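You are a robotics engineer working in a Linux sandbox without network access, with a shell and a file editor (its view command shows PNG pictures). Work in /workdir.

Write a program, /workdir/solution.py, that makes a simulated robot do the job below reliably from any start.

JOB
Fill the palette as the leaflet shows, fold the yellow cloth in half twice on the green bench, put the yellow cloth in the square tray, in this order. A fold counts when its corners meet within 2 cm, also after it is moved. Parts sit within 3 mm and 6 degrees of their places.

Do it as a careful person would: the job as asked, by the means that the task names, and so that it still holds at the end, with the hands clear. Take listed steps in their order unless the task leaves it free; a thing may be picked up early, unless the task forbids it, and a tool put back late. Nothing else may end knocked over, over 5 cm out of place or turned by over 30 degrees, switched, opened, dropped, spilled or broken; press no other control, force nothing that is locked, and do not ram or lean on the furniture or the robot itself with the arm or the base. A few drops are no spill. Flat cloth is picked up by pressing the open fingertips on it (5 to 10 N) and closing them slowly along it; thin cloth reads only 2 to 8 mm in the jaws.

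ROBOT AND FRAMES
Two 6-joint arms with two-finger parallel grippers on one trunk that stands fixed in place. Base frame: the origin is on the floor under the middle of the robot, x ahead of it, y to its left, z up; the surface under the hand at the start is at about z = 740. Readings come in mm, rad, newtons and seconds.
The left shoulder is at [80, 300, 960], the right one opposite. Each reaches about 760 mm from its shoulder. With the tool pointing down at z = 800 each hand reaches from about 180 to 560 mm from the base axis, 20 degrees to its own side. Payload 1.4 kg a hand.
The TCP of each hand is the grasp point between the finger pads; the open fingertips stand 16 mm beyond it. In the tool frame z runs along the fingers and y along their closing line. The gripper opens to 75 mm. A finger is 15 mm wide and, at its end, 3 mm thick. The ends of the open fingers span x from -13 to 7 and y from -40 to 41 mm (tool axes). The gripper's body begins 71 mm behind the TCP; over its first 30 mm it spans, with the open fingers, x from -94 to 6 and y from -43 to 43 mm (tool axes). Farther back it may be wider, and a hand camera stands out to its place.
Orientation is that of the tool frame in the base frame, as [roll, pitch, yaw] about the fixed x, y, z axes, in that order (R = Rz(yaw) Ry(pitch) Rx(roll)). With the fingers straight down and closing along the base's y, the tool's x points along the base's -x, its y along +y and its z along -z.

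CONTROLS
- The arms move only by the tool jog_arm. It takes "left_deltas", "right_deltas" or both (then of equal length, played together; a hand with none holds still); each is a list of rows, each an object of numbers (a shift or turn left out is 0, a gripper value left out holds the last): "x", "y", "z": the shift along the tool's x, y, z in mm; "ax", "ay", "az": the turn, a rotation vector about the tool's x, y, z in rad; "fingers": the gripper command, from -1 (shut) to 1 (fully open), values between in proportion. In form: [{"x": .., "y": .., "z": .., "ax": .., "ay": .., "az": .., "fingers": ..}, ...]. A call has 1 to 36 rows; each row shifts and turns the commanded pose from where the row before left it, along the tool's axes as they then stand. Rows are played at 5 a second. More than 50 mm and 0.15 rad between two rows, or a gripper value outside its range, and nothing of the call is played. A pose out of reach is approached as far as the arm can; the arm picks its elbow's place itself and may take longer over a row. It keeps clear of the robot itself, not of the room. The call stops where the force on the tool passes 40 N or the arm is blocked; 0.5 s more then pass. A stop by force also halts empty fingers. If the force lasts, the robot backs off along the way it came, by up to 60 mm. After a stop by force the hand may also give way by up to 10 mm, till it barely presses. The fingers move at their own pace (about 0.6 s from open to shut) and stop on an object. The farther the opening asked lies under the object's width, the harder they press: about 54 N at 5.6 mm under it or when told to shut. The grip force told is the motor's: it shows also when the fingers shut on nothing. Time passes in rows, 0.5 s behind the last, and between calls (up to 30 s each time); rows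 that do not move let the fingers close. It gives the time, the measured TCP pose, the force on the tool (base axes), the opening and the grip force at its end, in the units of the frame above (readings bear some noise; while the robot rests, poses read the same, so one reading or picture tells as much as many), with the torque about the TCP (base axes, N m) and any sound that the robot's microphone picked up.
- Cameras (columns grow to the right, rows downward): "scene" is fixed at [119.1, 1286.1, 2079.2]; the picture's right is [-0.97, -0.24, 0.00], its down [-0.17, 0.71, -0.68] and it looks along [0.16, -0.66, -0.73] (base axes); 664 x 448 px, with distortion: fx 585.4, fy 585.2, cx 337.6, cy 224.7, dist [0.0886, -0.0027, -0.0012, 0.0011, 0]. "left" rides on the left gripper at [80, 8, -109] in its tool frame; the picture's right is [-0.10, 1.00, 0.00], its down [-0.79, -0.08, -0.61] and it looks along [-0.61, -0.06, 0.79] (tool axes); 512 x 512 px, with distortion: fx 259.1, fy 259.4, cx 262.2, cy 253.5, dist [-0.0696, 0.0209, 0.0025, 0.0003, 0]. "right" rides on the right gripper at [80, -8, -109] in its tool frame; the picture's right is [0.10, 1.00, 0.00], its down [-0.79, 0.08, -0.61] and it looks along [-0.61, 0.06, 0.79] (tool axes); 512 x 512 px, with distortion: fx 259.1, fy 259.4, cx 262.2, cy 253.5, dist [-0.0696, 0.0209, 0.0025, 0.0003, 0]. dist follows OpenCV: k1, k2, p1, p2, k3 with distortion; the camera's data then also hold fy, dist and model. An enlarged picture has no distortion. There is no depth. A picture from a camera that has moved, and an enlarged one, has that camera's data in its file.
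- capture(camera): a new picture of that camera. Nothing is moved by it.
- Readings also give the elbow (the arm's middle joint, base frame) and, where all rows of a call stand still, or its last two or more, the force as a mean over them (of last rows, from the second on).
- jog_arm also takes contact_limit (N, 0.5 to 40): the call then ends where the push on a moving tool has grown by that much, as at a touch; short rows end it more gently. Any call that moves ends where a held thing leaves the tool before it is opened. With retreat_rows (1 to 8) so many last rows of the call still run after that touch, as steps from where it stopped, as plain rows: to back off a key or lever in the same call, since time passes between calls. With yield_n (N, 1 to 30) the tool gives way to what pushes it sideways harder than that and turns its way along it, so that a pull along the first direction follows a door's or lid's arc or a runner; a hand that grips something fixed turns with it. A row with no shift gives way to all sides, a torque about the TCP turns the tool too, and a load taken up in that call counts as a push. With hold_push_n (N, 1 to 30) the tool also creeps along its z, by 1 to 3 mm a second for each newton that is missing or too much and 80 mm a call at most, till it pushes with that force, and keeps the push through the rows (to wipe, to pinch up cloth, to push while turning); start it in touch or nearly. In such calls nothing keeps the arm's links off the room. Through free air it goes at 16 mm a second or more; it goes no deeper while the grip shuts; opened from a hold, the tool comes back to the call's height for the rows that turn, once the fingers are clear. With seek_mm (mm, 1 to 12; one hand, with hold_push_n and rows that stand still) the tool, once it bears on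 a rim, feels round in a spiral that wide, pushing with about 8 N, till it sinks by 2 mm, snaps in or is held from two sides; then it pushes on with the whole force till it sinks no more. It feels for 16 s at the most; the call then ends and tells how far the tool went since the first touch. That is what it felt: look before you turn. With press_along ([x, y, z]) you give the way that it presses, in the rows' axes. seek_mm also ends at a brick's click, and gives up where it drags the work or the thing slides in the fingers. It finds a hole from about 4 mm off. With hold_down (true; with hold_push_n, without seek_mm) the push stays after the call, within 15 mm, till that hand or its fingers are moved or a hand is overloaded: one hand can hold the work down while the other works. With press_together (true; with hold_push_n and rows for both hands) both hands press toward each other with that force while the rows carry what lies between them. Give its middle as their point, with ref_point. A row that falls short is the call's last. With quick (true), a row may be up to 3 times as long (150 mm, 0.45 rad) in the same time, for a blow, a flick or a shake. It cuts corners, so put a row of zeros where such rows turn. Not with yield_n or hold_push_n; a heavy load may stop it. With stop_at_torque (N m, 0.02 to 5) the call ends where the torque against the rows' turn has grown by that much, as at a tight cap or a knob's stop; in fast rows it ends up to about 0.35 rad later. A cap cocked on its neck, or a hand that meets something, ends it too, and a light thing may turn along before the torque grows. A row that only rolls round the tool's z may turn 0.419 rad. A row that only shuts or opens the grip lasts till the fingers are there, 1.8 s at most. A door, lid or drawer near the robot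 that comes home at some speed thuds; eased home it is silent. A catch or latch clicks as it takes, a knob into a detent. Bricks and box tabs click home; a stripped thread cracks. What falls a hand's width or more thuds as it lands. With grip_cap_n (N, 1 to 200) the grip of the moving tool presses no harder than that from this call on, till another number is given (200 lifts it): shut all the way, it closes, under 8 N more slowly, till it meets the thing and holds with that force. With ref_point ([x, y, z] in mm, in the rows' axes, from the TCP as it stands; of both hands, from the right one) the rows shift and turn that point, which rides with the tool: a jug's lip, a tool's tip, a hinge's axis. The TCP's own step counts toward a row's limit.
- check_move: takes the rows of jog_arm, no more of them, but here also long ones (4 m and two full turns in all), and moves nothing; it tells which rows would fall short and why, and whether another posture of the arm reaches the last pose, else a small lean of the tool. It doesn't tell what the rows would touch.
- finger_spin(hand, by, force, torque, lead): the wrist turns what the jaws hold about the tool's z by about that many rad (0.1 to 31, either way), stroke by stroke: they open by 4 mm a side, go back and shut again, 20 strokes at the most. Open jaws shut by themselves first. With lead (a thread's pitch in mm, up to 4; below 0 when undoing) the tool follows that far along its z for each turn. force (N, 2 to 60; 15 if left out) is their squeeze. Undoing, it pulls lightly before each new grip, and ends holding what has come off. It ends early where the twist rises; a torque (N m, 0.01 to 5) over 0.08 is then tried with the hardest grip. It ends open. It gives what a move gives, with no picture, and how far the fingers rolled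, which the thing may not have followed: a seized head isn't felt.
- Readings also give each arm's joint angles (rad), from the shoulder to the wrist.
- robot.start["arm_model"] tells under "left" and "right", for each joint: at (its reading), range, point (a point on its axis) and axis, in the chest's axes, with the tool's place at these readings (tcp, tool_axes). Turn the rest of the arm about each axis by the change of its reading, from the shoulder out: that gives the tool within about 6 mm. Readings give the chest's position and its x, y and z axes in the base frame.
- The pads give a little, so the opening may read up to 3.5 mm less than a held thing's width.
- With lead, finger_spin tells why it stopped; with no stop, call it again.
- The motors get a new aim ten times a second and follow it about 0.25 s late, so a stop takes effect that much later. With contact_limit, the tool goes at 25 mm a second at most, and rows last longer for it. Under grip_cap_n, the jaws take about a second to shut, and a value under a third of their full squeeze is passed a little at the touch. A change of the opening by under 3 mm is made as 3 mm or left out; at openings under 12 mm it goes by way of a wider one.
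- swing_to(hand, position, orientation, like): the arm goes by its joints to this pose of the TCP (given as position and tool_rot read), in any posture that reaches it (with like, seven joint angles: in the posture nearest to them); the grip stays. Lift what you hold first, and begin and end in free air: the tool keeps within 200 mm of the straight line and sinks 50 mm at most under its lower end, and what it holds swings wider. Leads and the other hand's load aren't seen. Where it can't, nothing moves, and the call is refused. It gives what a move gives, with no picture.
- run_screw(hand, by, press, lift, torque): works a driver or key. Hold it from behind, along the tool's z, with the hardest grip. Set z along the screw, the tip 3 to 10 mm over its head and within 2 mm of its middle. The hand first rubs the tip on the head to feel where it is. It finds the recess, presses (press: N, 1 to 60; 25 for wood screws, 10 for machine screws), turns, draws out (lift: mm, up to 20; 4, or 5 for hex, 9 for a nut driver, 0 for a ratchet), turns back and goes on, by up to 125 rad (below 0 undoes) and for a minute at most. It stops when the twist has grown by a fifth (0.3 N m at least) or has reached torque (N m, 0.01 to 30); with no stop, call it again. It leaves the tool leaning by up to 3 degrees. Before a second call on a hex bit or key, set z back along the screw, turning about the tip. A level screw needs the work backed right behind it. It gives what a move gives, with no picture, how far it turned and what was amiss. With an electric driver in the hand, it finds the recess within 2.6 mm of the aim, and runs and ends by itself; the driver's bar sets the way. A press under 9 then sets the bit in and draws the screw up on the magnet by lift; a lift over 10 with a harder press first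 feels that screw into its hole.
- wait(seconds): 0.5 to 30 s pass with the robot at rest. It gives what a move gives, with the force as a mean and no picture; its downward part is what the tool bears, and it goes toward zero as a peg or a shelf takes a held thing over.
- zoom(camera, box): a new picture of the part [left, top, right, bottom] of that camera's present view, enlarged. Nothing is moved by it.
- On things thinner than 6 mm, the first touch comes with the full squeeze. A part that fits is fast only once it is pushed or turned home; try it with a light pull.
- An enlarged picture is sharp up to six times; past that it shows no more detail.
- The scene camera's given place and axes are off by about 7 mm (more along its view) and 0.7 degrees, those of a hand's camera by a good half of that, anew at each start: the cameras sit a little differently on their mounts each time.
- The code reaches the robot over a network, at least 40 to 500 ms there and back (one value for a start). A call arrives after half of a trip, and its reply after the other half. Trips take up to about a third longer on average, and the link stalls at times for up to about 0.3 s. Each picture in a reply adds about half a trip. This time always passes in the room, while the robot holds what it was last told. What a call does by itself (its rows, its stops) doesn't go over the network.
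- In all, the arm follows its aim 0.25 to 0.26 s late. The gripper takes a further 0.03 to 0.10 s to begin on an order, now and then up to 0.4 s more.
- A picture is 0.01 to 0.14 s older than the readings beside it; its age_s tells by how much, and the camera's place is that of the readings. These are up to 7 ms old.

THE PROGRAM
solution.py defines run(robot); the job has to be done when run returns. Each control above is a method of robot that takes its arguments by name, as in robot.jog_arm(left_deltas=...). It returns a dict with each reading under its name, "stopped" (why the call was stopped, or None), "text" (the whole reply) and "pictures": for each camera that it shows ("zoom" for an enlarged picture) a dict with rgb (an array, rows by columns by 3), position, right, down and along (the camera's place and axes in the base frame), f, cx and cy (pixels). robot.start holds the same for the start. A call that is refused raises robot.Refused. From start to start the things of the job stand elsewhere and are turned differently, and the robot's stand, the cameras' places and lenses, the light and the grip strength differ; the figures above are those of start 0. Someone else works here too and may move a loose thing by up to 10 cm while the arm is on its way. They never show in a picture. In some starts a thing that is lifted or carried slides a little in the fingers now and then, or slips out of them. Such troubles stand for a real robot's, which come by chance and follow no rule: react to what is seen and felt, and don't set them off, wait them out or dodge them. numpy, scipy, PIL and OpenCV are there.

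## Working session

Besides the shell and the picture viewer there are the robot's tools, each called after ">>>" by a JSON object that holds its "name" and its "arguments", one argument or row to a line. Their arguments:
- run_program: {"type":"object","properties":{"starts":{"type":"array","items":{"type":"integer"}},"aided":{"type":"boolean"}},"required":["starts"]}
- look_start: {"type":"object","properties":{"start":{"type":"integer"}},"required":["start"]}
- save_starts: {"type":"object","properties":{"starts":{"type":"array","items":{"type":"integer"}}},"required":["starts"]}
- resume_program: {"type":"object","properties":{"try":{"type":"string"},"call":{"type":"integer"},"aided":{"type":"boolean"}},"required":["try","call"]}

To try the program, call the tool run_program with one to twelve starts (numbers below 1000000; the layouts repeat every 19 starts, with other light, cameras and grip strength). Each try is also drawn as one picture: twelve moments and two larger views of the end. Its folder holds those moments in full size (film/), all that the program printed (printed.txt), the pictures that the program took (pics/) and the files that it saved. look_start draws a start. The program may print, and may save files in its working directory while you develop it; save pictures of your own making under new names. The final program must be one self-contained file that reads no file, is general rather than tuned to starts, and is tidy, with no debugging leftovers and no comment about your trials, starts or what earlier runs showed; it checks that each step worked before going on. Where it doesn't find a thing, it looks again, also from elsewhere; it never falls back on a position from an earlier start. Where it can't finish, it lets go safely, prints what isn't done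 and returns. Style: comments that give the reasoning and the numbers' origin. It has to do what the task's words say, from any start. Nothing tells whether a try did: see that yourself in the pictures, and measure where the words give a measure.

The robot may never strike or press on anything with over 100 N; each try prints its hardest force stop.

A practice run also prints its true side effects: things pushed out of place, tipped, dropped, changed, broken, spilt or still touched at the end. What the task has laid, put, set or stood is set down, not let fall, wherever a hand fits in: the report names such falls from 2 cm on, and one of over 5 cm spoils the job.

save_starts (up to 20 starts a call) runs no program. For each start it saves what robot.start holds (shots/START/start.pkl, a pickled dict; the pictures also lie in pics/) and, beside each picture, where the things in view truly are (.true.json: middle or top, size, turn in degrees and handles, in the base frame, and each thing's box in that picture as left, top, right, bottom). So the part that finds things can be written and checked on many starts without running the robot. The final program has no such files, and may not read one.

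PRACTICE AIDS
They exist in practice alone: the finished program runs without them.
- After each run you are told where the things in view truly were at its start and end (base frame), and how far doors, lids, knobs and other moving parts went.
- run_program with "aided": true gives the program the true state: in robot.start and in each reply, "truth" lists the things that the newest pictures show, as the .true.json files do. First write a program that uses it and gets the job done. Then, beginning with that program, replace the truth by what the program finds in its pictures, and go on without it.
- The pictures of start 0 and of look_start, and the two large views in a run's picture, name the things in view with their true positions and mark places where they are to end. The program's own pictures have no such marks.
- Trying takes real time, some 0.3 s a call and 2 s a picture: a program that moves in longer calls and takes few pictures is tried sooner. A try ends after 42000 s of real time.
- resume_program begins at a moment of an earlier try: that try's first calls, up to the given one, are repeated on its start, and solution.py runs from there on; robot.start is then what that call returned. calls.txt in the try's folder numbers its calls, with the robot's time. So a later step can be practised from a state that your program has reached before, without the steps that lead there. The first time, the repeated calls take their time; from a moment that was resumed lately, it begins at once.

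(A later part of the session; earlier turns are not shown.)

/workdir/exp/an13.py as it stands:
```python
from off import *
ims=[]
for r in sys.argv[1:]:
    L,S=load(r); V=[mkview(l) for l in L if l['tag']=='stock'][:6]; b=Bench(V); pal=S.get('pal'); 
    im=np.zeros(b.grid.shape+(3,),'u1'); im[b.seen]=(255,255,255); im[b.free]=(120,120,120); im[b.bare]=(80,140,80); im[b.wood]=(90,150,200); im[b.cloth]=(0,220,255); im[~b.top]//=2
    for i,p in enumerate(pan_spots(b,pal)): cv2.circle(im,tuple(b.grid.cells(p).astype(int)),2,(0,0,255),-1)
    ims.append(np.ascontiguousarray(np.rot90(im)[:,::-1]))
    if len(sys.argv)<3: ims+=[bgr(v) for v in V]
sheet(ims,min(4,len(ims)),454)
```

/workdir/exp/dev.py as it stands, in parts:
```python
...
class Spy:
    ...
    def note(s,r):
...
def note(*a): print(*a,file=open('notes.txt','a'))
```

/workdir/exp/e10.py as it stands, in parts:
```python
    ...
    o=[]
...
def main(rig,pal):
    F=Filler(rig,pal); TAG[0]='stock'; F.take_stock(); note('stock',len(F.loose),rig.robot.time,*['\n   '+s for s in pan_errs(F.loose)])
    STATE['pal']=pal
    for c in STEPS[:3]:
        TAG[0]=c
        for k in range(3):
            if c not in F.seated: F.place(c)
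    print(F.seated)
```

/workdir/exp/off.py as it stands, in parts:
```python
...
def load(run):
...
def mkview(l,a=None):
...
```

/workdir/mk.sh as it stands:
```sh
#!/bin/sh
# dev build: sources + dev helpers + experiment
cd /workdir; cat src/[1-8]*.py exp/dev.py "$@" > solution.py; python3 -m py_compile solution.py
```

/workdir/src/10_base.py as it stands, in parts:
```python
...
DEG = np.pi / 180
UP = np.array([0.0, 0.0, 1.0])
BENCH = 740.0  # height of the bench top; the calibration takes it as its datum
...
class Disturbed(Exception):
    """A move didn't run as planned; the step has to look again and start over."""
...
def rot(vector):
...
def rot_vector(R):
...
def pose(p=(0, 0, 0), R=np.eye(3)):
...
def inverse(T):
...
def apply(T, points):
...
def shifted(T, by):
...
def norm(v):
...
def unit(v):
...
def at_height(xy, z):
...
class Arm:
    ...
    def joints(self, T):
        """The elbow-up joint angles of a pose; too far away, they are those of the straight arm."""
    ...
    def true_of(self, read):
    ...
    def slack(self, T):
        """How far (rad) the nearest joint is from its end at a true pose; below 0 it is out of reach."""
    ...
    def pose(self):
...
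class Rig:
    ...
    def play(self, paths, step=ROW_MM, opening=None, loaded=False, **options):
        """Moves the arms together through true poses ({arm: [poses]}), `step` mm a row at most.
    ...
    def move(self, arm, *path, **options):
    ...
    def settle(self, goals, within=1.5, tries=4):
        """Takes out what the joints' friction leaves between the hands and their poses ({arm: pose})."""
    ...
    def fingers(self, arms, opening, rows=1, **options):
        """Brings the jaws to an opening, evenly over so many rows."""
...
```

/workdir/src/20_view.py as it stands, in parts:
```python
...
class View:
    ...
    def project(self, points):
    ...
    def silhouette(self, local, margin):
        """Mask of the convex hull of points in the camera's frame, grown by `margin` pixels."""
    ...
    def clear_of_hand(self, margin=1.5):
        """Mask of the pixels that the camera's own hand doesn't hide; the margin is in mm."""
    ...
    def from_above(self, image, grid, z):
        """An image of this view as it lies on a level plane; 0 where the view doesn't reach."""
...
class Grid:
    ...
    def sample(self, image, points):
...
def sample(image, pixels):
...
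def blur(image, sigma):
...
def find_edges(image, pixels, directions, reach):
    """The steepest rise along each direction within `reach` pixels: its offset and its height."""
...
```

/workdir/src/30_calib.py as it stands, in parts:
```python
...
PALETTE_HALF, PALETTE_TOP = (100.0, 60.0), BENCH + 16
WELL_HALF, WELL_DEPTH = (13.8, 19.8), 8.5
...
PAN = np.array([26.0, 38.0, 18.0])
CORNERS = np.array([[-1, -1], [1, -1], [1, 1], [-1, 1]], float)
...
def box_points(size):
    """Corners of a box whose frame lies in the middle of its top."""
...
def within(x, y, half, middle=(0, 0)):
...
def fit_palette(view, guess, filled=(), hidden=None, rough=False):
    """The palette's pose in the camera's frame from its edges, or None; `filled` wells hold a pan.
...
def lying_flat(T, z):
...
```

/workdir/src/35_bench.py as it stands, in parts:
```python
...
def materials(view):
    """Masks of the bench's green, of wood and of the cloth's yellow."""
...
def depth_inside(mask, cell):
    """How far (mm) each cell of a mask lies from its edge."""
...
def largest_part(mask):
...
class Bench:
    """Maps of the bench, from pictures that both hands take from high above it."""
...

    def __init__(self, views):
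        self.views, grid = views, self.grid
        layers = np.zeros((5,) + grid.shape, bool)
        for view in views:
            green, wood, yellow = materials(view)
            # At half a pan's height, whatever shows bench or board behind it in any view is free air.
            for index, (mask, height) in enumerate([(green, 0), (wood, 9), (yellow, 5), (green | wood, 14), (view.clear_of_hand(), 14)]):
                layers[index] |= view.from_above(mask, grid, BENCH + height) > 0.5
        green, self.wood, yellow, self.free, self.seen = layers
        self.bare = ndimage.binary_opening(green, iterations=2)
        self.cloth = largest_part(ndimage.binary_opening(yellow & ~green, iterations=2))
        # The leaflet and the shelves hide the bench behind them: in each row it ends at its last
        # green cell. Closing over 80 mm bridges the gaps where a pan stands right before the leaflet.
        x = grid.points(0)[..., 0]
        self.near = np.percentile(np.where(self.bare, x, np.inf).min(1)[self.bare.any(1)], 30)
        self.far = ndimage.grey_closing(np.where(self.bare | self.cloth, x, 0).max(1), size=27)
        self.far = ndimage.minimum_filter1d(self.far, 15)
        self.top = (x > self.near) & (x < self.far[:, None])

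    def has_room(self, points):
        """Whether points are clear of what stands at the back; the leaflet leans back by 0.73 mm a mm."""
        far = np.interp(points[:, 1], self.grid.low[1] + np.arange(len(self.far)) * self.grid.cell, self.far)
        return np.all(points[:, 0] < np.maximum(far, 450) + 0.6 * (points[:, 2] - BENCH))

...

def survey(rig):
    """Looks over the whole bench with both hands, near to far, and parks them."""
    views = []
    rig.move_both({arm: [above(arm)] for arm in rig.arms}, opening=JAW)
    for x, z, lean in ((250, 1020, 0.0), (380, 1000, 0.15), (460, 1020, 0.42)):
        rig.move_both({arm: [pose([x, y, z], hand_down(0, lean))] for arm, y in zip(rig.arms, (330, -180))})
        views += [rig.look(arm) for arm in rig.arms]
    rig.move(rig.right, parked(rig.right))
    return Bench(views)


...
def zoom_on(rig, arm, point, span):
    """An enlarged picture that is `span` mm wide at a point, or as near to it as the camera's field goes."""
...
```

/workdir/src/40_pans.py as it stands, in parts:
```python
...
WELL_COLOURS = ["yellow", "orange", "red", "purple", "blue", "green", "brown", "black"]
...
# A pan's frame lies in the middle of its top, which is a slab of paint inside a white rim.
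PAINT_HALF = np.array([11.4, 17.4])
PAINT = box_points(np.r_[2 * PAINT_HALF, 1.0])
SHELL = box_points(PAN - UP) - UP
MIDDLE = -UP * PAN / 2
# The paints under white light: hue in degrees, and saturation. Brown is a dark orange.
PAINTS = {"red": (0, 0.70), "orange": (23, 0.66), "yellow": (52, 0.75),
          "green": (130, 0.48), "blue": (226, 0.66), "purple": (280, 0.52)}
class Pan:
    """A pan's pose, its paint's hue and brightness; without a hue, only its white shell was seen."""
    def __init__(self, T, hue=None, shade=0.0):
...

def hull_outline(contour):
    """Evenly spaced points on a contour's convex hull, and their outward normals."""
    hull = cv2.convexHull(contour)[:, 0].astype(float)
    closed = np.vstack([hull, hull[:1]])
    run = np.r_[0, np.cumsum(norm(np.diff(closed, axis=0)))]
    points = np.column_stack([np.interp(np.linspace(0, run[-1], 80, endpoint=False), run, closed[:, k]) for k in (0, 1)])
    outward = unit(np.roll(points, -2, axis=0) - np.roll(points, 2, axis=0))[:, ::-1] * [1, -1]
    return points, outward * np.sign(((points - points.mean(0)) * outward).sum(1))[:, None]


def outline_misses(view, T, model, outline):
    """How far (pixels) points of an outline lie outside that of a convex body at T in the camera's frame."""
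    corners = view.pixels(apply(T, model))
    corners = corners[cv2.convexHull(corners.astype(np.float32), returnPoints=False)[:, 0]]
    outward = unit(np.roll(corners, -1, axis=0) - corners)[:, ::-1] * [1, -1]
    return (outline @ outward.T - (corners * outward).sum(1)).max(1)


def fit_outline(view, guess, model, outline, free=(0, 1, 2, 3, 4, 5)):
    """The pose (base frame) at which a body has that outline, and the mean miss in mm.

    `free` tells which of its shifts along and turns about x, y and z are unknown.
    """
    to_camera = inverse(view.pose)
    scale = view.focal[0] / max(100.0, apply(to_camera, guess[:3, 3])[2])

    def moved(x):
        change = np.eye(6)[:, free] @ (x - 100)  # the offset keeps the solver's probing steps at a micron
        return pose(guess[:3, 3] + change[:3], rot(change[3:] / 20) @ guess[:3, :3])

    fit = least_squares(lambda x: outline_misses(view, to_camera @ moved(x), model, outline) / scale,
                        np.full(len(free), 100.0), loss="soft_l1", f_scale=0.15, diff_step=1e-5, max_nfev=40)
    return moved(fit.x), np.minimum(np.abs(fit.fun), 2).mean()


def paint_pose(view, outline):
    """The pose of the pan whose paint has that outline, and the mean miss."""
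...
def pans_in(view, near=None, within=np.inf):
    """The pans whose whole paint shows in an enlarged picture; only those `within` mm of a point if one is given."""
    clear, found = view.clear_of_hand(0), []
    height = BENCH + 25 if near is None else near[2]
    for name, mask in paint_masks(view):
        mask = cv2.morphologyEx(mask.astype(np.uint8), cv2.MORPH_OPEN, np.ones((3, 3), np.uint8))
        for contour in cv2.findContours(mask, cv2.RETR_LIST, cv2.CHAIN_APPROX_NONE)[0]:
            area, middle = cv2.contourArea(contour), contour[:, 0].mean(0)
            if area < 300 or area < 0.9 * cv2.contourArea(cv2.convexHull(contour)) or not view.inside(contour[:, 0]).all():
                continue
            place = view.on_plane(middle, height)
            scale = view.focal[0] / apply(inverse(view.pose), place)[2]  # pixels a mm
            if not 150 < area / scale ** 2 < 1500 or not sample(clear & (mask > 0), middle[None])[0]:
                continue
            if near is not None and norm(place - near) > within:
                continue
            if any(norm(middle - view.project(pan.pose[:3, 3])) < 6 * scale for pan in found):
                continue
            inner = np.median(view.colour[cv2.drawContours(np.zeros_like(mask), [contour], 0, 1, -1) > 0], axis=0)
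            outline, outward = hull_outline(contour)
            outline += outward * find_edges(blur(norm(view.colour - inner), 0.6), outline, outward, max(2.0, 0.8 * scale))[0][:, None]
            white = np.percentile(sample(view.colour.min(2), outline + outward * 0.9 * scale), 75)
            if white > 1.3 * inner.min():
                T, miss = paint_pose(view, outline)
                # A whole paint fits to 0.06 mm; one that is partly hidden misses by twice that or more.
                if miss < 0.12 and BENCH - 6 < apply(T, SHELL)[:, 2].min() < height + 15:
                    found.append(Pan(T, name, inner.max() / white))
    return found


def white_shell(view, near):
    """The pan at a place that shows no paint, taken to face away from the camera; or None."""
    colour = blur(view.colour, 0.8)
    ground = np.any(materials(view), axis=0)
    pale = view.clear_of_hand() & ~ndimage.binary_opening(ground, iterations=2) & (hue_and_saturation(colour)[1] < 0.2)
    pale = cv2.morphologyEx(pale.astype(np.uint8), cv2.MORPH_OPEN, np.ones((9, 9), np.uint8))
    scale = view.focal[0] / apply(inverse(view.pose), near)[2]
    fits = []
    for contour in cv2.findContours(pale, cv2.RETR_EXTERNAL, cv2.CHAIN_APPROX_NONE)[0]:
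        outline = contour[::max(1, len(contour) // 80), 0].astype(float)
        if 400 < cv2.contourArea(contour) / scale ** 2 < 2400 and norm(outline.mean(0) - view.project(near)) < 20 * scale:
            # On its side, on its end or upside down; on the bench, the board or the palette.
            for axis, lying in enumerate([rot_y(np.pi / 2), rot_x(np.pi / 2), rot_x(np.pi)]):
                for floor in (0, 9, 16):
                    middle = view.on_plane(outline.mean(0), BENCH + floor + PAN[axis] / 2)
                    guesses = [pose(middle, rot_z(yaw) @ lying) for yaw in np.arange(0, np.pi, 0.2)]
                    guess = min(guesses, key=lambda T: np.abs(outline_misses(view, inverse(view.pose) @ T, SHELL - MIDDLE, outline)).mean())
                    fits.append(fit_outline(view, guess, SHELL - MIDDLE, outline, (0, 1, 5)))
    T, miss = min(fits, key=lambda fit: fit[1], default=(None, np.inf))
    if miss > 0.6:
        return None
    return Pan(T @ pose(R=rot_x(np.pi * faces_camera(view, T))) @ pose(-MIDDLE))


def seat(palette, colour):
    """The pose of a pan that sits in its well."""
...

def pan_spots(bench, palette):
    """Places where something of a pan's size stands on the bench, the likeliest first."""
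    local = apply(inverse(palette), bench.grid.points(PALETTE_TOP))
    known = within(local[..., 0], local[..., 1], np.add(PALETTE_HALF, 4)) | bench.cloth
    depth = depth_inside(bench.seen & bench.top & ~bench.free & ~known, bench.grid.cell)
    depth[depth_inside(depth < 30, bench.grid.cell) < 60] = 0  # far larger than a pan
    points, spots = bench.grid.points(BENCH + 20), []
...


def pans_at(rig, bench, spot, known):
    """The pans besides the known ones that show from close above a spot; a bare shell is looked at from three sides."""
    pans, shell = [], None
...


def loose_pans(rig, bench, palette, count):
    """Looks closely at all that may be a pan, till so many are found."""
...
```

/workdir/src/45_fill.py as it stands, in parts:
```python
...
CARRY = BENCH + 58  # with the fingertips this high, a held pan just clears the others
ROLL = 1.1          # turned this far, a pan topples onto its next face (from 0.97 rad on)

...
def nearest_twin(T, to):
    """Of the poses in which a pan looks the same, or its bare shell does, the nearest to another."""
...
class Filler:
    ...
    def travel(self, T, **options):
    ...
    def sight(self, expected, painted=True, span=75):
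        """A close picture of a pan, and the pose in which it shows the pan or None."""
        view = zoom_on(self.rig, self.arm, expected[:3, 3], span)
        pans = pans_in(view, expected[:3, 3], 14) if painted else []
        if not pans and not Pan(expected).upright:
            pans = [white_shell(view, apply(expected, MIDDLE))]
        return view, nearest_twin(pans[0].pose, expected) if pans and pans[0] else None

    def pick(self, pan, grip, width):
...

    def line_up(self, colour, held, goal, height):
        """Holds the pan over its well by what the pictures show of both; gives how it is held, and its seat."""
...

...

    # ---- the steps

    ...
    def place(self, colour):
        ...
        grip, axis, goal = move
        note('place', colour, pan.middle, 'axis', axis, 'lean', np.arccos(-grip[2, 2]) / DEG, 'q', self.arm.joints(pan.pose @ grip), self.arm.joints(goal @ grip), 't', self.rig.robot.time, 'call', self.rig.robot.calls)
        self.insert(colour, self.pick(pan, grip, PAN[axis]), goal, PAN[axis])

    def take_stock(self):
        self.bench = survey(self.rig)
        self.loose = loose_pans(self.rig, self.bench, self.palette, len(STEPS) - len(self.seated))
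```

View /workdir/v/a.png

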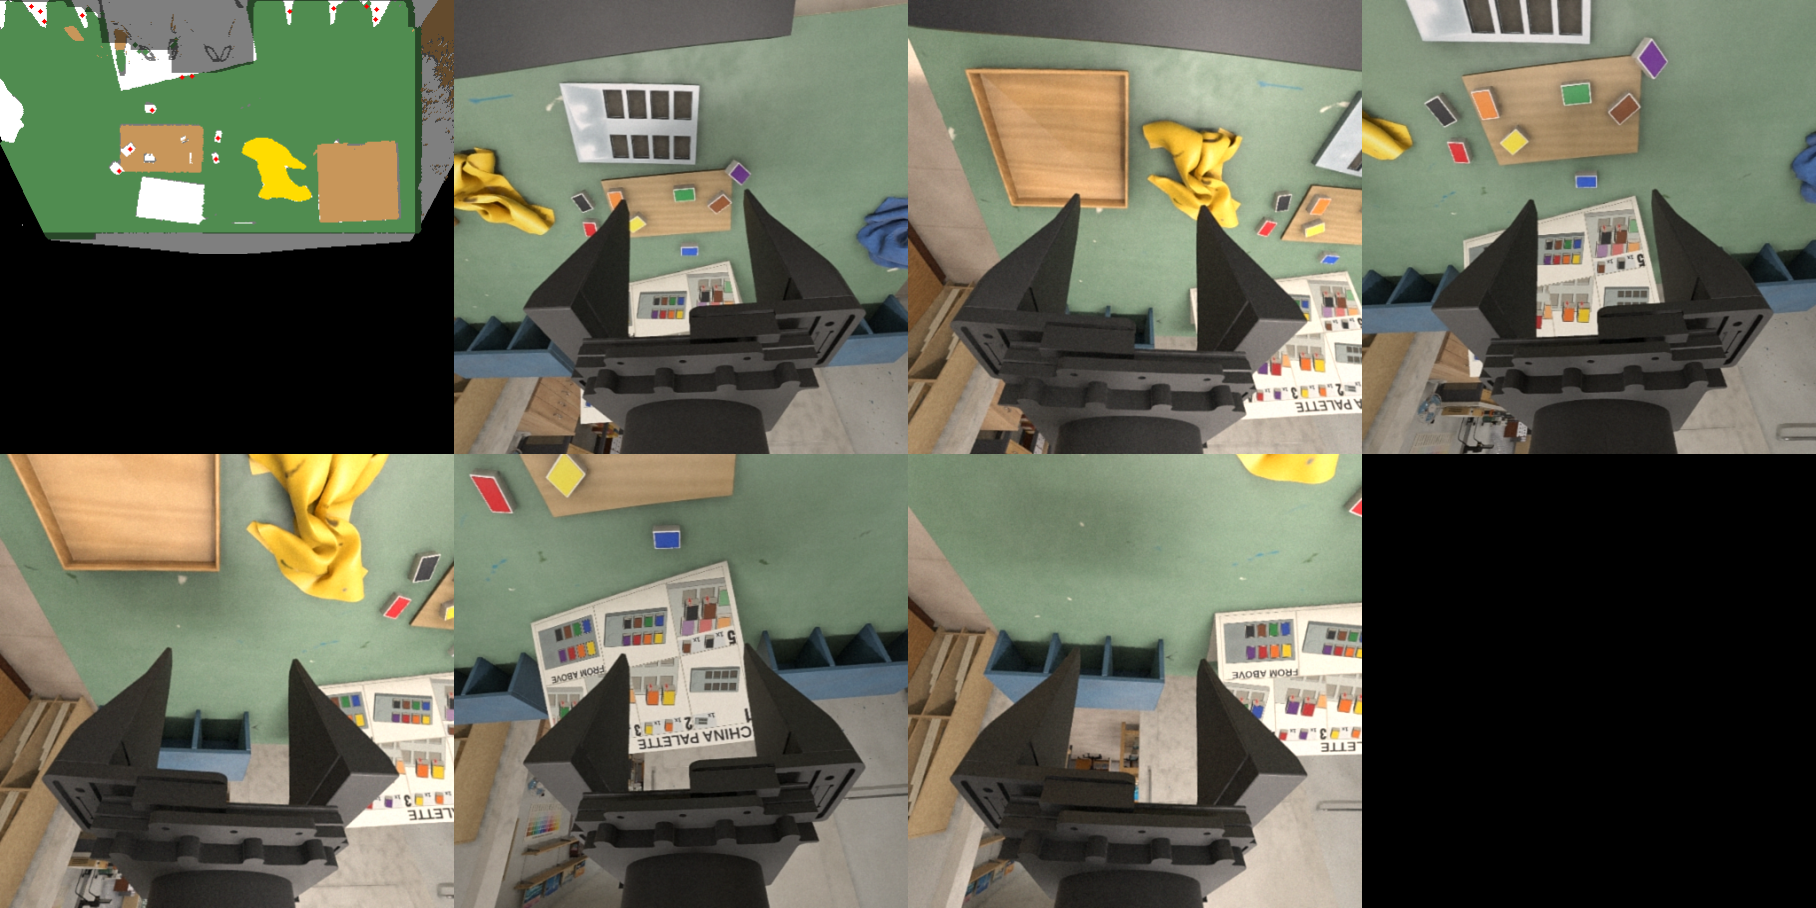

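```bash
cd /workdir; python3 - <<'E'
p='/workdir/src/35_bench.py'; s=open(p).read()
a=s.index('    def __init__(self, views):'); b=s.index('    def has_room')
s=s[:a]+'''    def __init__(self, views, palette):
        self.views, grid = views, self.grid
        votes = np.zeros((5,) + grid.shape)
        for view in views:
            green, wood, yellow = materials(view)
            # At half a pan's height, a cell is free air if bench or board shows behind it.
            for index, (mask, height) in enumerate([(green, 0), (wood, 9), (yellow, 5), (green | wood, 14), (view.clear_of_hand(), 14)]):
                votes[index] += view.from_above(mask, grid, BENCH + height)
        green, self.wood, yellow, free = votes[:4] > 0.5 * np.maximum(votes[4], 1)
        self.bare = ndimage.binary_opening(votes[0] > 0.5, iterations=2)
        self.cloth = largest_part(ndimage.binary_opening(yellow, iterations=2))
        points = grid.points(PALETTE_TOP)
        local = apply(inverse(palette), points)
        self.palette = within(local[..., 0], local[..., 1], np.add(PALETTE_HALF, 4))
        x = points[..., 0]
        self.near = np.percentile(np.where(green, x, np.inf).min(1)[green.any(1)], 30)
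        # All else that stands there is either large, as the leaflet and the shelves are, or may be a pan.
        standing = ~free & ~self.palette & ~ndimage.binary_dilation(self.cloth, iterations=2)
        solid = depth_inside(depth_inside(~standing, grid.cell) < 7, grid.cell) > 40
        self.large = depth_inside(~solid, grid.cell) < 36
        self.small = standing & ~self.large & (x > self.near)
        self.far = ndimage.minimum_filter1d(np.where(self.large & (x > 450), x, x.max()).min(1), 11)

'''+s[b:]
s=s.replace("np.maximum(far, 450) + 0.6","far + 0.6")
s=s.replace("def survey(rig):","def survey(rig, palette):").replace("return Bench(views)","return Bench(views, palette)")
open(p,'w').write(s)

p='/workdir/src/40_pans.py'; s=open(p).read()
a=s.index('def pan_spots'); b=s.index('def pans_at')
s=s[:a]+'''def pan_spots(bench, arm):
    """Places in an arm's reach where something of a pan's size stands, the likeliest first."""
    points, spots = bench.grid.points(BENCH + 20), []
    depth = depth_inside(bench.small, bench.grid.cell) * (norm(points[..., :2] - arm.base[:2]) < 680)
    while depth.max() > 5.5 and len(spots) < 16:
        cell = np.unravel_index(depth.argmax(), depth.shape)
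        spots.append(points[cell])
        depth[norm(points - points[cell]) < 30] = 0
    return spots


'''+s[b:]
s=s.replace("def loose_pans(rig, bench, palette, count):","def loose_pans(rig, bench, count):").replace("pan_spots(bench, palette)","pan_spots(bench, rig.left)")
a=s.index("            inner = np.median(view.colour[cv2.draw"); b=s.index('def white_shell')
s=s[:a]+'''            outline, outward = paint_edge(view, contour, 0.8 * scale)
            inner = np.median(view.colour[cv2.drawContours(np.zeros_like(mask), [contour], 0, 1, -1) > 0], axis=0)
            white = np.percentile(sample(view.colour.min(2), outline + outward * 0.9 * scale), 75)
            if white > 1.3 * inner.min():
                T, miss = paint_pose(view, outline)
                if miss < PAINT_MISS and BENCH - 6 < apply(T, SHELL)[:, 2].min() < height + 15:
                    found.append(Pan(T, name, inner.max() / white))
    return found


def follow_paint(view, T):
    """The pose of a pan that is known to within 3 mm, or None. Unlike the search by colour, this also works in deep shade."""
    scale = view.focal[0] / apply(inverse(view.pose), T[:3, 3])[2]
    for reach, free in ((3.0, (0, 1, 5)), (1.5, range(6)), (0.7, range(6))):
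        outline, _ = paint_edge(view, view.project(apply(T, PAINT)).astype(np.float32), reach * scale)
        T, miss = fit_outline(view, T, PAINT, outline, free)
    return T if miss < PAINT_MISS else None


'''+s[b:]
a=s.index('def hull_outline'); b=s.index('def outline_misses')
s=s[:a]+'''def paint_edge(view, contour, reach):
    """Points near a contour's convex hull where paint meets white rim, and their outward normals."""
    hull = cv2.convexHull(contour)[:, 0].astype(float)
    closed = np.vstack([hull, hull[:1]])
    run = np.r_[0, np.cumsum(norm(np.diff(closed, axis=0)))]
    points = np.column_stack([np.interp(np.linspace(0, run[-1], 80, endpoint=False), run, closed[:, k]) for k in (0, 1)])
    outward = unit(np.roll(points, -2, axis=0) - np.roll(points, 2, axis=0))[:, ::-1] * [1, -1]
    outward *= np.sign(((points - points.mean(0)) * outward).sum(1))[:, None]
    # Each paint is dark in at least one of the three colours.
    offset, _ = find_edges(blur(view.colour.min(2), 1.0), points, outward, max(2.0, reach))
    return points + outward * offset[:, None], outward


'''+s[b:]
s=s.replace("MIDDLE = -UP * PAN / 2\n","MIDDLE = -UP * PAN / 2\nPAINT_MISS = 0.12  # a whole paint's outline fits to 0.06 mm; one that is partly hidden misses by twice that or more\n")
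s=s.replace("np.eye(6)[:, free]","np.eye(6)[:, list(free)]").replace("free=(0, 1, 2, 3, 4, 5)","free=range(6)")
open(p,'w').write(s)
p='/workdir/src/45_fill.py'; s=open(p).read()
s=s.replace("survey(self.rig)","survey(self.rig, self.palette)").replace("loose_pans(self.rig, self.bench, self.palette, ","loose_pans(self.rig, self.bench, ")
s=s.replace('''        pans = pans_in(view, expected[:3, 3], 14) if painted else []
        if not pans and not Pan(expected).upright:
            pans = [white_shell(view, apply(expected, MIDDLE))]
        return view, nearest_twin(pans[0].pose, expected) if pans and pans[0] else None
''','''        T = follow_paint(view, expected) if painted else None
        if T is None:
            pans = pans_in(view, expected[:3, 3], 14) if painted else [white_shell(view, apply(expected, MIDDLE))]
            T = pans[0].pose if any(pans) else None
        return view, None if T is None else nearest_twin(T, expected)
''')
open(p,'w').write(s)
p='/workdir/exp/an13.py'; s=open(p).read()
s=s.replace("b=Bench(V); pal=S.get('pal'); ","pal=S.get('pal'); b=Bench(V,pal)").replace("im[b.seen]=(255,255,255); im[b.free]=(120,120,120); im[b.bare]=(80,140,80); im[b.wood]=(90,150,200); im[b.cloth]=(0,220,255); im[~b.top]//=2","im[b.bare]=(80,140,80); im[b.wood]=(90,150,200); im[b.cloth]=(0,220,255); im[b.small]=255; im[b.large]=(150,80,80); im[b.palette]=160; im[b.grid.points(0)[...,0]>b.far[:,None]]//=2").replace("pan_spots(b,pal)","pan_spots(b,V[0].arm)").replace("[:,::-1]))","[:,::-1])); ims[-1]=cv2.resize(ims[-1],None,fx=1.3,fy=1.3)").replace("454)","590)")
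open(p,'w').write(s)
E
python3 exp/an13.py 015_start4 015_start0 015_start9
cat > exp/an14.py <<'E'
from off import *
import off
np.set_printoptions(precision=2)
fo=off.fit_outline; M=[]
def spy(*a,**k):
    T,m=fo(*a,**k); M.append(m); return T,m
off.fit_outline=spy
for r in sys.argv[1:]:
    L,S=load(r)
    for i,l in enumerate(L):
        if l['tag']=='orange' and l['pic']['f']>900:
            v=mkview(l); tool=v.arm.true_of(v.read); M.clear(); P=pans_in(v,apply(tool,[0,0,12 if v.width<40 else 30]),25); m1=min(M,default=9)
            if P: G=P[0].pose
            else: G=tool@held
            held=inverse(tool)@G
            T=follow_paint(v,G@pose([1.5,-1.2,1],rot([.03,.02,.03])))
            print(r,i,round(v.width),len(P),round(m1,3),held[:3,3],round(M[-1],3),T is not None and ((inverse(G)@T)[:3,3],rot_vector((inverse(G)@T)[:3,:3])/DEG))
E
python3 exp/an14.py 015_start4 015_start0 015_start9
```

```text
015_start4 13 48 1 0.023 [ 4.45  0.62 36.25] 0.026 (array([ 0.02, -0.01, -0.04]), array([ 0.2 , -0.11,  0.2 ]))
015_start4 14 48 1 0.022 [-0.46  0.94 32.3 ] 0.026 (array([ 0.04, -0.  , -0.07]), array([ 0.25, -0.01,  0.16]))
015_start4 15 37 1 0.017 [2.4  0.37 9.06] 0.017 (array([-0.  ,  0.  ,  0.01]), array([-0.1 ,  0.09,  0.04]))
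015_start4 17 37 1 0.013 [2.39 0.36 9.08] 0.017 (array([ 0.02,  0.  , -0.03]), array([-0.15,  0.07,  0.01]))
015_start4 19 37 1 0.013 [2.38 0.36 9.09] 0.017 (array([ 0.02,  0.  , -0.02]), array([-0.13,  0.06,  0.03]))
015_start4 21 37 1 0.013 [2.38 0.36 9.09] 0.016 (array([ 0.01,  0.  , -0.01]), array([-0.12,  0.05,  0.03]))
015_start4 23 37 1 0.014 [2.39 0.36 9.08] 0.016 (array([ 0.02,  0.  , -0.03]), array([-0.13,  0.06,  0.04]))
015_start0 16 48 1 0.02 [ 1.36  0.75 35.59] 0.024 (array([ 0.01, -0.  , -0.02]), array([0.06, 0.03, 0.03]))
015_start0 17 37 2 0.023 [0.69 0.02 6.82] 0.018 (array([ 0.02, -0.01, -0.02]), array([-0.09,  0.04, -0.04]))
015_start0 19 37 1 0.018 [ 0.62 -0.    6.92] 0.02 (array([-0.01, -0.  ,  0.01]), array([-0.04, -0.03, -0.02]))
015_start0 21 37 1 0.018 [0.66 0.02 6.87] 0.022 (array([ 0.01, -0.01, -0.02]), array([ 0.03, -0.06,  0.01]))
015_start0 23 37 1 0.021 [0.7  0.03 6.81] 0.019 (array([ 0.02, -0.01, -0.02]), array([-0.  ,  0.03,  0.05]))
015_start9 21 48 1 0.023 [ 0.83 -3.02 36.61] 0.025 (array([ 0.06,  0.01, -0.1 ]), array([-0.02, -0.1 ,  0.05]))
015_start9 22 48 1 0.024 [-1.44  0.94 32.82] 0.026 (array([ 0.  , -0.01, -0.  ]), array([ 0.23, -0.01,  0.21]))
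015_start9 23 37 2 0.015 [1.8  0.19 7.72] 0.018 (array([ 0.01,  0.  , -0.01]), array([-0.04,  0.05,  0.07]))
015_start9 25 37 1 0.016 [1.81 0.22 7.7 ] 0.018 (array([-0.01, -0.01,  0.  ]), array([ 0.04, -0.04,  0.03]))
015_start9 27 37 1 0.016 [1.81 0.22 7.71] 0.018 (array([-0.02, -0.01,  0.01]), array([ 0.01, -0.01,  0.  ]))
015_start9 29 37 1 0.015 [1.81 0.22 7.71] 0.018 (array([-0.03, -0.01,  0.02]), array([ 0.08, -0.01,  0.04]))
015_start9 31 37 1 0.015 [1.81 0.22 7.7 ] 0.018 (array([-0.01, -0.01, -0.  ]), array([-0.02, -0.03, -0.02]))
015_start9 33 43 1 0.029 [ 1.83 -0.13 19.99] 0.03 (array([ 0.21, -0.14, -0.15]), array([-0.08, -0.04, -0.11]))
```

View /workdir/v/a.png

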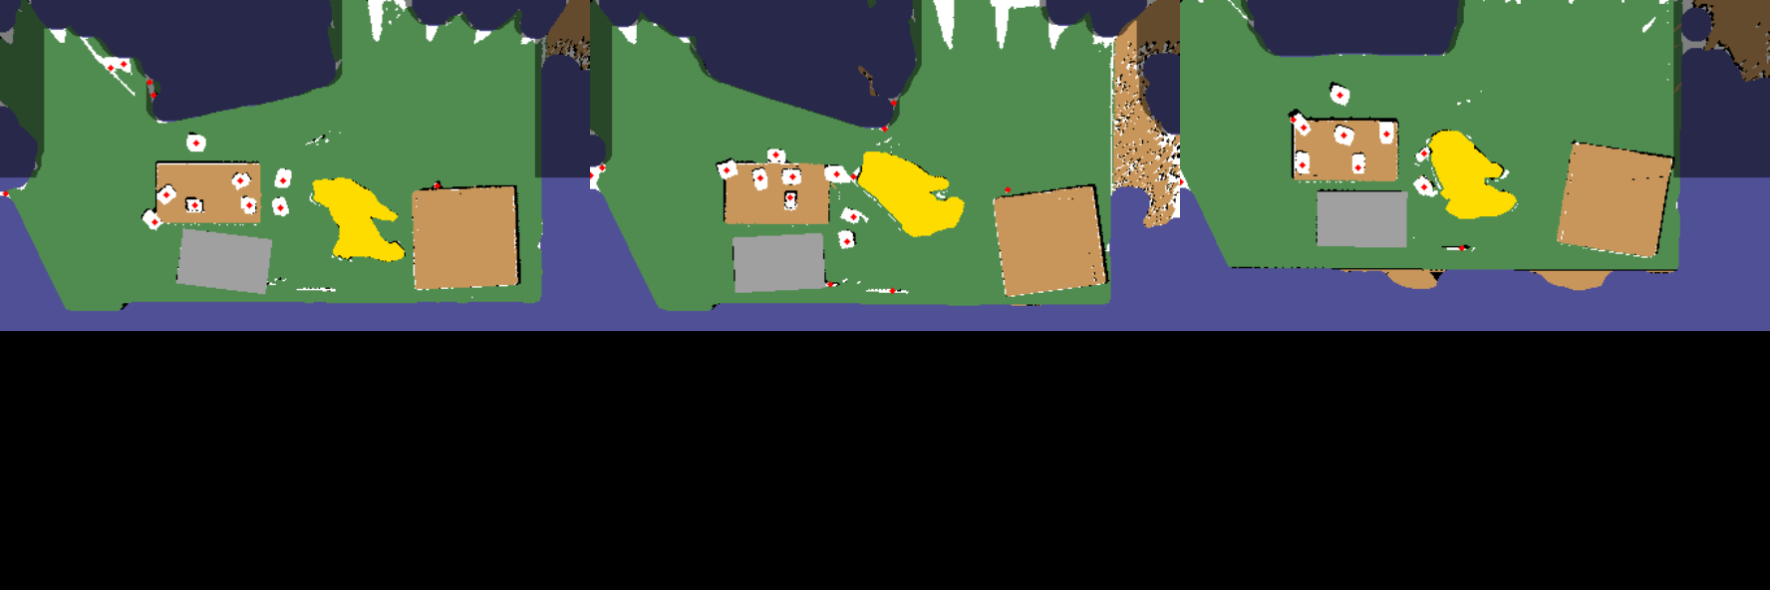

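```bash
cd /workdir; python3 - <<'E'
p='/workdir/src/45_fill.py'; s=open(p).read()
a=s.index('    def line_up'); b=s.index('    # ---- the steps')
s=s[:a]+'''    def sight_seat(self, colour, goal, pan):
        """Where a picture from close above shows the seat, with a pan hiding part of the palette."""
        view = zoom_on(self.rig, self.arm, goal[:3, 3] + 30 * self.arm.pose[:3, 0], 210)
        hidden = view.silhouette(apply(inverse(view.pose) @ pan, box_points(PAN)), 6)
        seen = fit_palette(view, self.palette, [WELL_COLOURS.index(each) for each in self.seated], hidden)
        if seen is None:
            raise Disturbed("the palette isn't where it was")
        self.palette = lying_flat(view.pose @ seen, PALETTE_TOP)
        return nearest_twin(seat(view.pose @ seen, colour), goal)

    def insert(self, colour, held, goal, width):
        """The joints' friction leaves 1 mm of error, more than a well's play. So the pan goes in corner
        first, 2.5 mm clear of the walls, slides against them and is set straight there."""
        rig, arm = self.rig, self.arm

        def tool(corner, slope, outward, height):
            pivot = at_height(corner * PAN[:2] / 2, -PAN[2])
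            turn = rot(slope * np.array([-corner[1], corner[0], 0]))
            return goal @ pose(pivot + at_height(corner * outward, height), turn) @ pose(-pivot) @ inverse(held)

        for attempt in range(4):
            self.travel(shifted(goal, UP * (WELL_DEPTH + 13)) @ inverse(held))
            _, T = self.sight(arm.pose @ held, span=60)
            if T is None:
                raise Disturbed("the pan doesn't show in the fingers")
            held, goal = inverse(arm.pose) @ T, self.sight_seat(colour, goal, T)
            corner = sorted(CORNERS, key=lambda c: -arm.slack(tool(c, SLOPE, 0, 0)))[attempt % 2]
            start = tool(corner, SLOPE, -2.5, WELL_DEPTH + 3)
            rig.move(arm, start, step=10)
            rig.settle({arm: start}, 0.9, 2)
            note('  start', corner, arm.pose[:3, 3] - start[:3, 3], 'held', held[:3, 3])
            rig.play({arm: [tool(corner, *stage) for stage in ((SLOPE, -2.5, WELL_DEPTH - 4), (SLOPE, 2, WELL_DEPTH - 4.5),
                                                               (SLOPE / 2, 2, WELL_DEPTH - 5.5), (0, 1.5, 0), (0, 0, -2.5))]}, step=2.5, loaded=True)
            short = (arm.pose @ held)[2, 3] - goal[2, 3]
            note('  down', apply(inverse(goal), (arm.pose @ held)[:3, 3]), arm.force)
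            if short < 4:
                break
        rig.fingers([arm], width + 5)
        rig.move(arm, shifted(arm.pose, UP * 26), step=13)
        _, T = self.sight(goal)
        if T is not None:
            T = inverse(self.sight_seat(colour, goal, T)) @ T
            note('  sits', T[:3, 3].round(2).tolist(), rot_vector(T[:3, :3]) / DEG, 'cam', (inverse(goal) @ arm.pose)[:3, 0], TRUTH[colour + ' paint pan']['centre'])
        if T is None or norm(T[:3, 3]) > 2.8 or norm(rot_vector(T[:3, :3])) > 5 * DEG:
            raise Disturbed("the pan doesn't sit in its well")
        self.seated.append(colour)

'''+s[b:]
s=s.replace("ROLL = 1.1 ","SLOPE = 0.14        # of a pan as it enters its well: its low corner lies 3.6 mm or more under the others\nROLL = 1.1 ")
s=s.replace("np.arccos(-grip[2, 2]) / DEG, 'q', self.arm.joints(pan.pose @ grip), self.arm.joints(goal @ grip), 't'","round(np.arccos(-grip[2, 2] * .99999) / DEG), 't'")
open(p,'w').write(s)
p='/workdir/src/40_pans.py'; s=open(p).read()
s=s.replace("[11.4, 17.4]","[11.5, 17.5]")
open(p,'w').write(s)
p='/workdir/exp/e10.py'; s=open(p).read()
s=s.replace("STEPS[:3]","STEPS")
open(p,'w').write(s)
E
./mk.sh exp/e10.py
```

```text
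(no output)
```

>>> {"name": "run_program", "arguments": {
  "starts": [3,4,9,13],
  "aided": true
}}

```text
start 3: the program ran to its end; ended at 216 s after 170 calls; force stops 0; side effects: none; picture: runs/016_start3/film.png
truly, at the start (base frame, mm): china palette middle [309.0, 355.0, 748.0], turned -91.0 degrees; yellow paint pan middle [500.0, 411.0, 758.0], turned -90.0 degrees; orange paint pan middle [378.0, 204.0, 749.0], turned 113.0 degrees; red paint pan middle [500.0, 348.0, 758.0], turned 0.0 degrees; purple paint pan middle [437.0, 459.0, 758.0], turned -100.0 degrees; blue paint pan middle [539.0, 290.0, 757.0], turned 59.0 degrees; green paint pan middle [430.0, 411.0, 758.0], turned 0.0 degrees; brown paint pan middle [524.0, 524.0, 753.0], turned -38.0 degrees; black paint pan middle [412.0, 355.0, 758.0], turned -69.0 degrees; yellow cloth middle [451.0, 120.0, 758.0], its own corners [[390.0, 145.0, 741.0], [445.0, 54.0, 741.0], [492.0, 32.0, 741.0], [565.0, 212.0, 741.0]], 25% lying open; green bench top [600.0, 300.0, 740.0], turned -90.0 degrees; square tray top [329.0, -214.0, 745.0], turned -93.0 degrees; pan board middle [465.0, 380.0, 744.0], turned -90.0 degrees; square tray middle [329.0, -214.0, 755.0], turned -93.0 degrees
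truly, at the end (base frame, mm): china palette middle [309.0, 355.0, 748.0], turned -91.0 degrees; yellow paint pan middle [342.0, 431.0, 757.0], turned -91.0 degrees; orange paint pan middle [341.0, 398.0, 757.0], turned 89.0 degrees; red paint pan middle [341.0, 363.0, 757.0], turned -91.0 degrees; purple paint pan middle [340.0, 330.0, 757.0], turned 89.0 degrees; blue paint pan middle [539.0, 290.0, 757.0], turned 59.0 degrees; green paint pan middle [278.0, 399.0, 757.0], turned 90.0 degrees; brown paint pan middle [524.0, 524.0, 753.0], turned -38.0 degrees; black paint pan middle [412.0, 355.0, 758.0], turned -69.0 degrees; yellow cloth middle [451.0, 120.0, 758.0], its own corners [[390.0, 145.0, 741.0], [445.0, 54.0, 741.0], [492.0, 32.0, 741.0], [565.0, 212.0, 741.0]], 25% lying open; green bench top [600.0, 300.0, 740.0], turned -90.0 degrees; square tray top [329.0, -214.0, 745.0], turned -93.0 degrees; pan board middle [465.0, 380.0, 744.0], turned -90.0 degrees; square tray middle [329.0, -214.0, 755.0], turned -93.0 degrees
EXC Disturbed('a pose is out of reach') [('main', 1369), ('place', 1283), ('pick', 1180), ('travel', 1166), ('move', 286), ('move_both', 281), ('play', 248)]
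real 625 214.9

start 4: the program ran to its end; ended at 234 s after 202 calls; force stops 0; side effects: none; picture: runs/016_start4/film.png
truly, at the start (base frame, mm): china palette middle [256.0, 243.0, 748.0], turned -97.0 degrees; yellow paint pan middle [438.0, 207.0, 758.0], turned -149.0 degrees; orange paint pan middle [380.0, 185.0, 758.0], turned -90.0 degrees; red paint pan middle [449.0, 107.0, 749.0], turned -100.0 degrees; purple paint pan middle [349.0, 408.0, 756.0], turned 135.0 degrees; blue paint pan middle [530.0, 308.0, 749.0], turned -5.0 degrees; green paint pan middle [380.0, 311.0, 758.0], turned 0.0 degrees; brown paint pan middle [406.0, 375.0, 758.0], turned 38.0 degrees; black paint pan middle [384.0, 113.0, 749.0], turned -75.0 degrees; yellow cloth middle [333.0, -68.0, 763.0], its own corners [[260.0, -47.0, 741.0], [304.0, -156.0, 741.0], [362.0, -157.0, 741.0], [400.0, 37.0, 742.0]], 24% lying open; green bench top [550.0, 200.0, 740.0], turned -90.0 degrees; square tray top [307.0, -304.0, 745.0], turned -88.0 degrees; pan board middle [415.0, 280.0, 744.0], turned -90.0 degrees; square tray middle [307.0, -304.0, 755.0], turned -88.0 degrees
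truly, at the end (base frame, mm): china palette middle [256.0, 243.0, 748.0], turned -97.0 degrees; yellow paint pan middle [297.0, 315.0, 757.0], turned 83.0 degrees; orange paint pan middle [293.0, 282.0, 757.0], turned -97.0 degrees; red paint pan middle [289.0, 248.0, 757.0], turned -97.0 degrees; purple paint pan middle [285.0, 214.0, 757.0], turned 83.0 degrees; blue paint pan middle [233.0, 324.0, 757.0], turned 83.0 degrees; green paint pan middle [229.0, 290.0, 757.0], turned 83.0 degrees; brown paint pan middle [225.0, 256.0, 757.0], turned 83.0 degrees; black paint pan middle [221.0, 222.0, 757.0], turned 83.0 degrees; yellow cloth middle [333.0, -68.0, 763.0], its own corners [[260.0, -47.0, 741.0], [304.0, -156.0, 741.0], [362.0, -157.0, 741.0], [400.0, 37.0, 742.0]], 24% lying open; green bench top [550.0, 200.0, 740.0], turned -90.0 degrees; square tray top [307.0, -304.0, 745.0], turned -88.0 degrees; pan board middle [415.0, 280.0, 744.0], turned -90.0 degrees; square tray middle [307.0, -304.0, 755.0], turned -88.0 degrees
['orange', 'yellow', 'purple', 'red', 'green', 'blue', 'black', 'brown']
real 718 233.2

start 9: the program ran to its end; ended at 306 s after 267 calls; force stops 0; side effects: none; picture: runs/016_start9/film.png
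truly, at the start (base frame, mm): china palette middle [354.0, 339.0, 748.0], turned -90.0 degrees; yellow paint pan middle [645.0, 393.0, 749.0], turned -19.0 degrees; orange paint pan middle [433.0, 200.0, 749.0], turned -57.0 degrees; red paint pan middle [541.0, 381.0, 758.0], turned -19.0 degrees; purple paint pan middle [480.0, 474.0, 758.0], turned -90.0 degrees; blue paint pan middle [550.0, 285.0, 758.0], turned -90.0 degrees; green paint pan middle [502.0, 204.0, 749.0], turned -137.0 degrees; brown paint pan middle [569.0, 480.0, 758.0], turned -53.0 degrees; black paint pan middle [480.0, 348.0, 758.0], turned -90.0 degrees; yellow cloth middle [432.0, 95.0, 759.0], its own corners [[364.0, 108.0, 741.0], [425.0, 18.0, 741.0], [474.0, 13.0, 741.0], [548.0, 186.0, 743.0]], 24% lying open; green bench top [650.0, 300.0, 740.0], turned -90.0 degrees; square tray top [395.0, -236.0, 745.0], turned -99.0 degrees; pan board middle [515.0, 380.0, 744.0], turned -90.0 degrees; square tray middle [395.0, -236.0, 755.0], turned -99.0 degrees
truly, at the end (base frame, mm): china palette middle [354.0, 339.0, 748.0], turned -90.0 degrees; yellow paint pan middle [387.0, 416.0, 757.0], turned 90.0 degrees; orange paint pan middle [386.0, 382.0, 757.0], turned -90.0 degrees; red paint pan middle [387.0, 348.0, 757.0], turned 90.0 degrees; purple paint pan middle [386.0, 314.0, 757.0], turned 90.0 degrees; blue paint pan middle [323.0, 417.0, 757.0], turned 90.0 degrees; green paint pan middle [322.0, 383.0, 757.0], turned -91.0 degrees; brown paint pan middle [322.0, 348.0, 757.0], turned 89.0 degrees; black paint pan middle [322.0, 314.0, 757.0], turned 90.0 degrees; yellow cloth middle [432.0, 96.0, 758.0], its own corners [[364.0, 108.0, 741.0], [425.0, 18.0, 741.0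], [474.0, 13.0, 741.0], [548.0, 188.0, 744.0]], 24% lying open; green bench top [650.0, 300.0, 740.0], turned -90.0 degrees; square tray top [395.0, -236.0, 745.0], turned -99.0 degrees; pan board middle [515.0, 380.0, 744.0], turned -90.0 degrees; square tray middle [395.0, -236.0, 755.0], turned -99.0 degrees
['orange', 'yellow', 'purple', 'red', 'green', 'blue', 'black', 'brown']
real 961 305.2

start 13: the program ran to its end; ended at 243 s after 228 calls; force stops 0; side effects: none; picture: runs/016_start13/film.png
truly, at the start (base frame, mm): china palette middle [255.0, 420.0, 748.0], turned -90.0 degrees; yellow paint pan middle [546.0, 397.0, 749.0], turned -39.0 degrees; orange paint pan middle [370.0, 258.0, 749.0], turned -64.0 degrees; red paint pan middle [481.0, 353.0, 758.0], turned 84.0 degrees; purple paint pan middle [380.0, 524.0, 758.0], turned -90.0 degrees; blue paint pan middle [437.0, 274.0, 749.0], turned 174.0 degrees; green paint pan middle [389.0, 447.0, 758.0], turned 32.0 degrees; brown paint pan middle [450.0, 524.0, 758.0], turned -90.0 degrees; black paint pan middle [306.0, 261.0, 749.0], turned 117.0 degrees; yellow cloth middle [414.0, 134.0, 762.0], its own corners [[350.0, 165.0, 741.0], [386.0, 59.0, 741.0], [440.0, 40.0, 741.0], [502.0, 245.0, 741.0]], 27% lying open; green bench top [550.0, 350.0, 740.0], turned -90.0 degrees; square tray top [283.0, -150.0, 745.0], turned -87.0 degrees; square tray middle [283.0, -150.0, 755.0], turned -87.0 degrees; pan board middle [415.0, 430.0, 744.0], turned -90.0 degrees
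truly, at the end (base frame, mm): china palette middle [255.0, 420.0, 748.0], turned -90.0 degrees; yellow paint pan middle [287.0, 497.0, 757.0], turned 90.0 degrees; orange paint pan middle [287.0, 463.0, 757.0], turned 90.0 degrees; red paint pan middle [287.0, 429.0, 757.0], turned 90.0 degrees; purple paint pan middle [287.0, 395.0, 757.0], turned 89.0 degrees; blue paint pan middle [223.0, 497.0, 757.0], turned -90.0 degrees; green paint pan middle [223.0, 462.0, 757.0], turned 90.0 degrees; brown paint pan middle [223.0, 429.0, 757.0], turned -91.0 degrees; black paint pan middle [223.0, 395.0, 757.0], turned 90.0 degrees; yellow cloth middle [414.0, 135.0, 762.0], its own corners [[350.0, 165.0, 741.0], [386.0, 59.0, 741.0], [440.0, 40.0, 741.0], [498.0, 247.0, 742.0]], 27% lying open; green bench top [550.0, 350.0, 740.0], turned -90.0 degrees; pan board middle [415.0, 430.0, 744.0], turned -90.0 degrees
truly, parts that move: brown mailer left inner wall turns from 90 (shut) to 0 (open) degrees: 0 at the start, 0 to 0 on the way, 0 at the end
['orange', 'yellow', 'purple', 'red', 'green', 'blue', 'black', 'brown']
real 777 242.1
```

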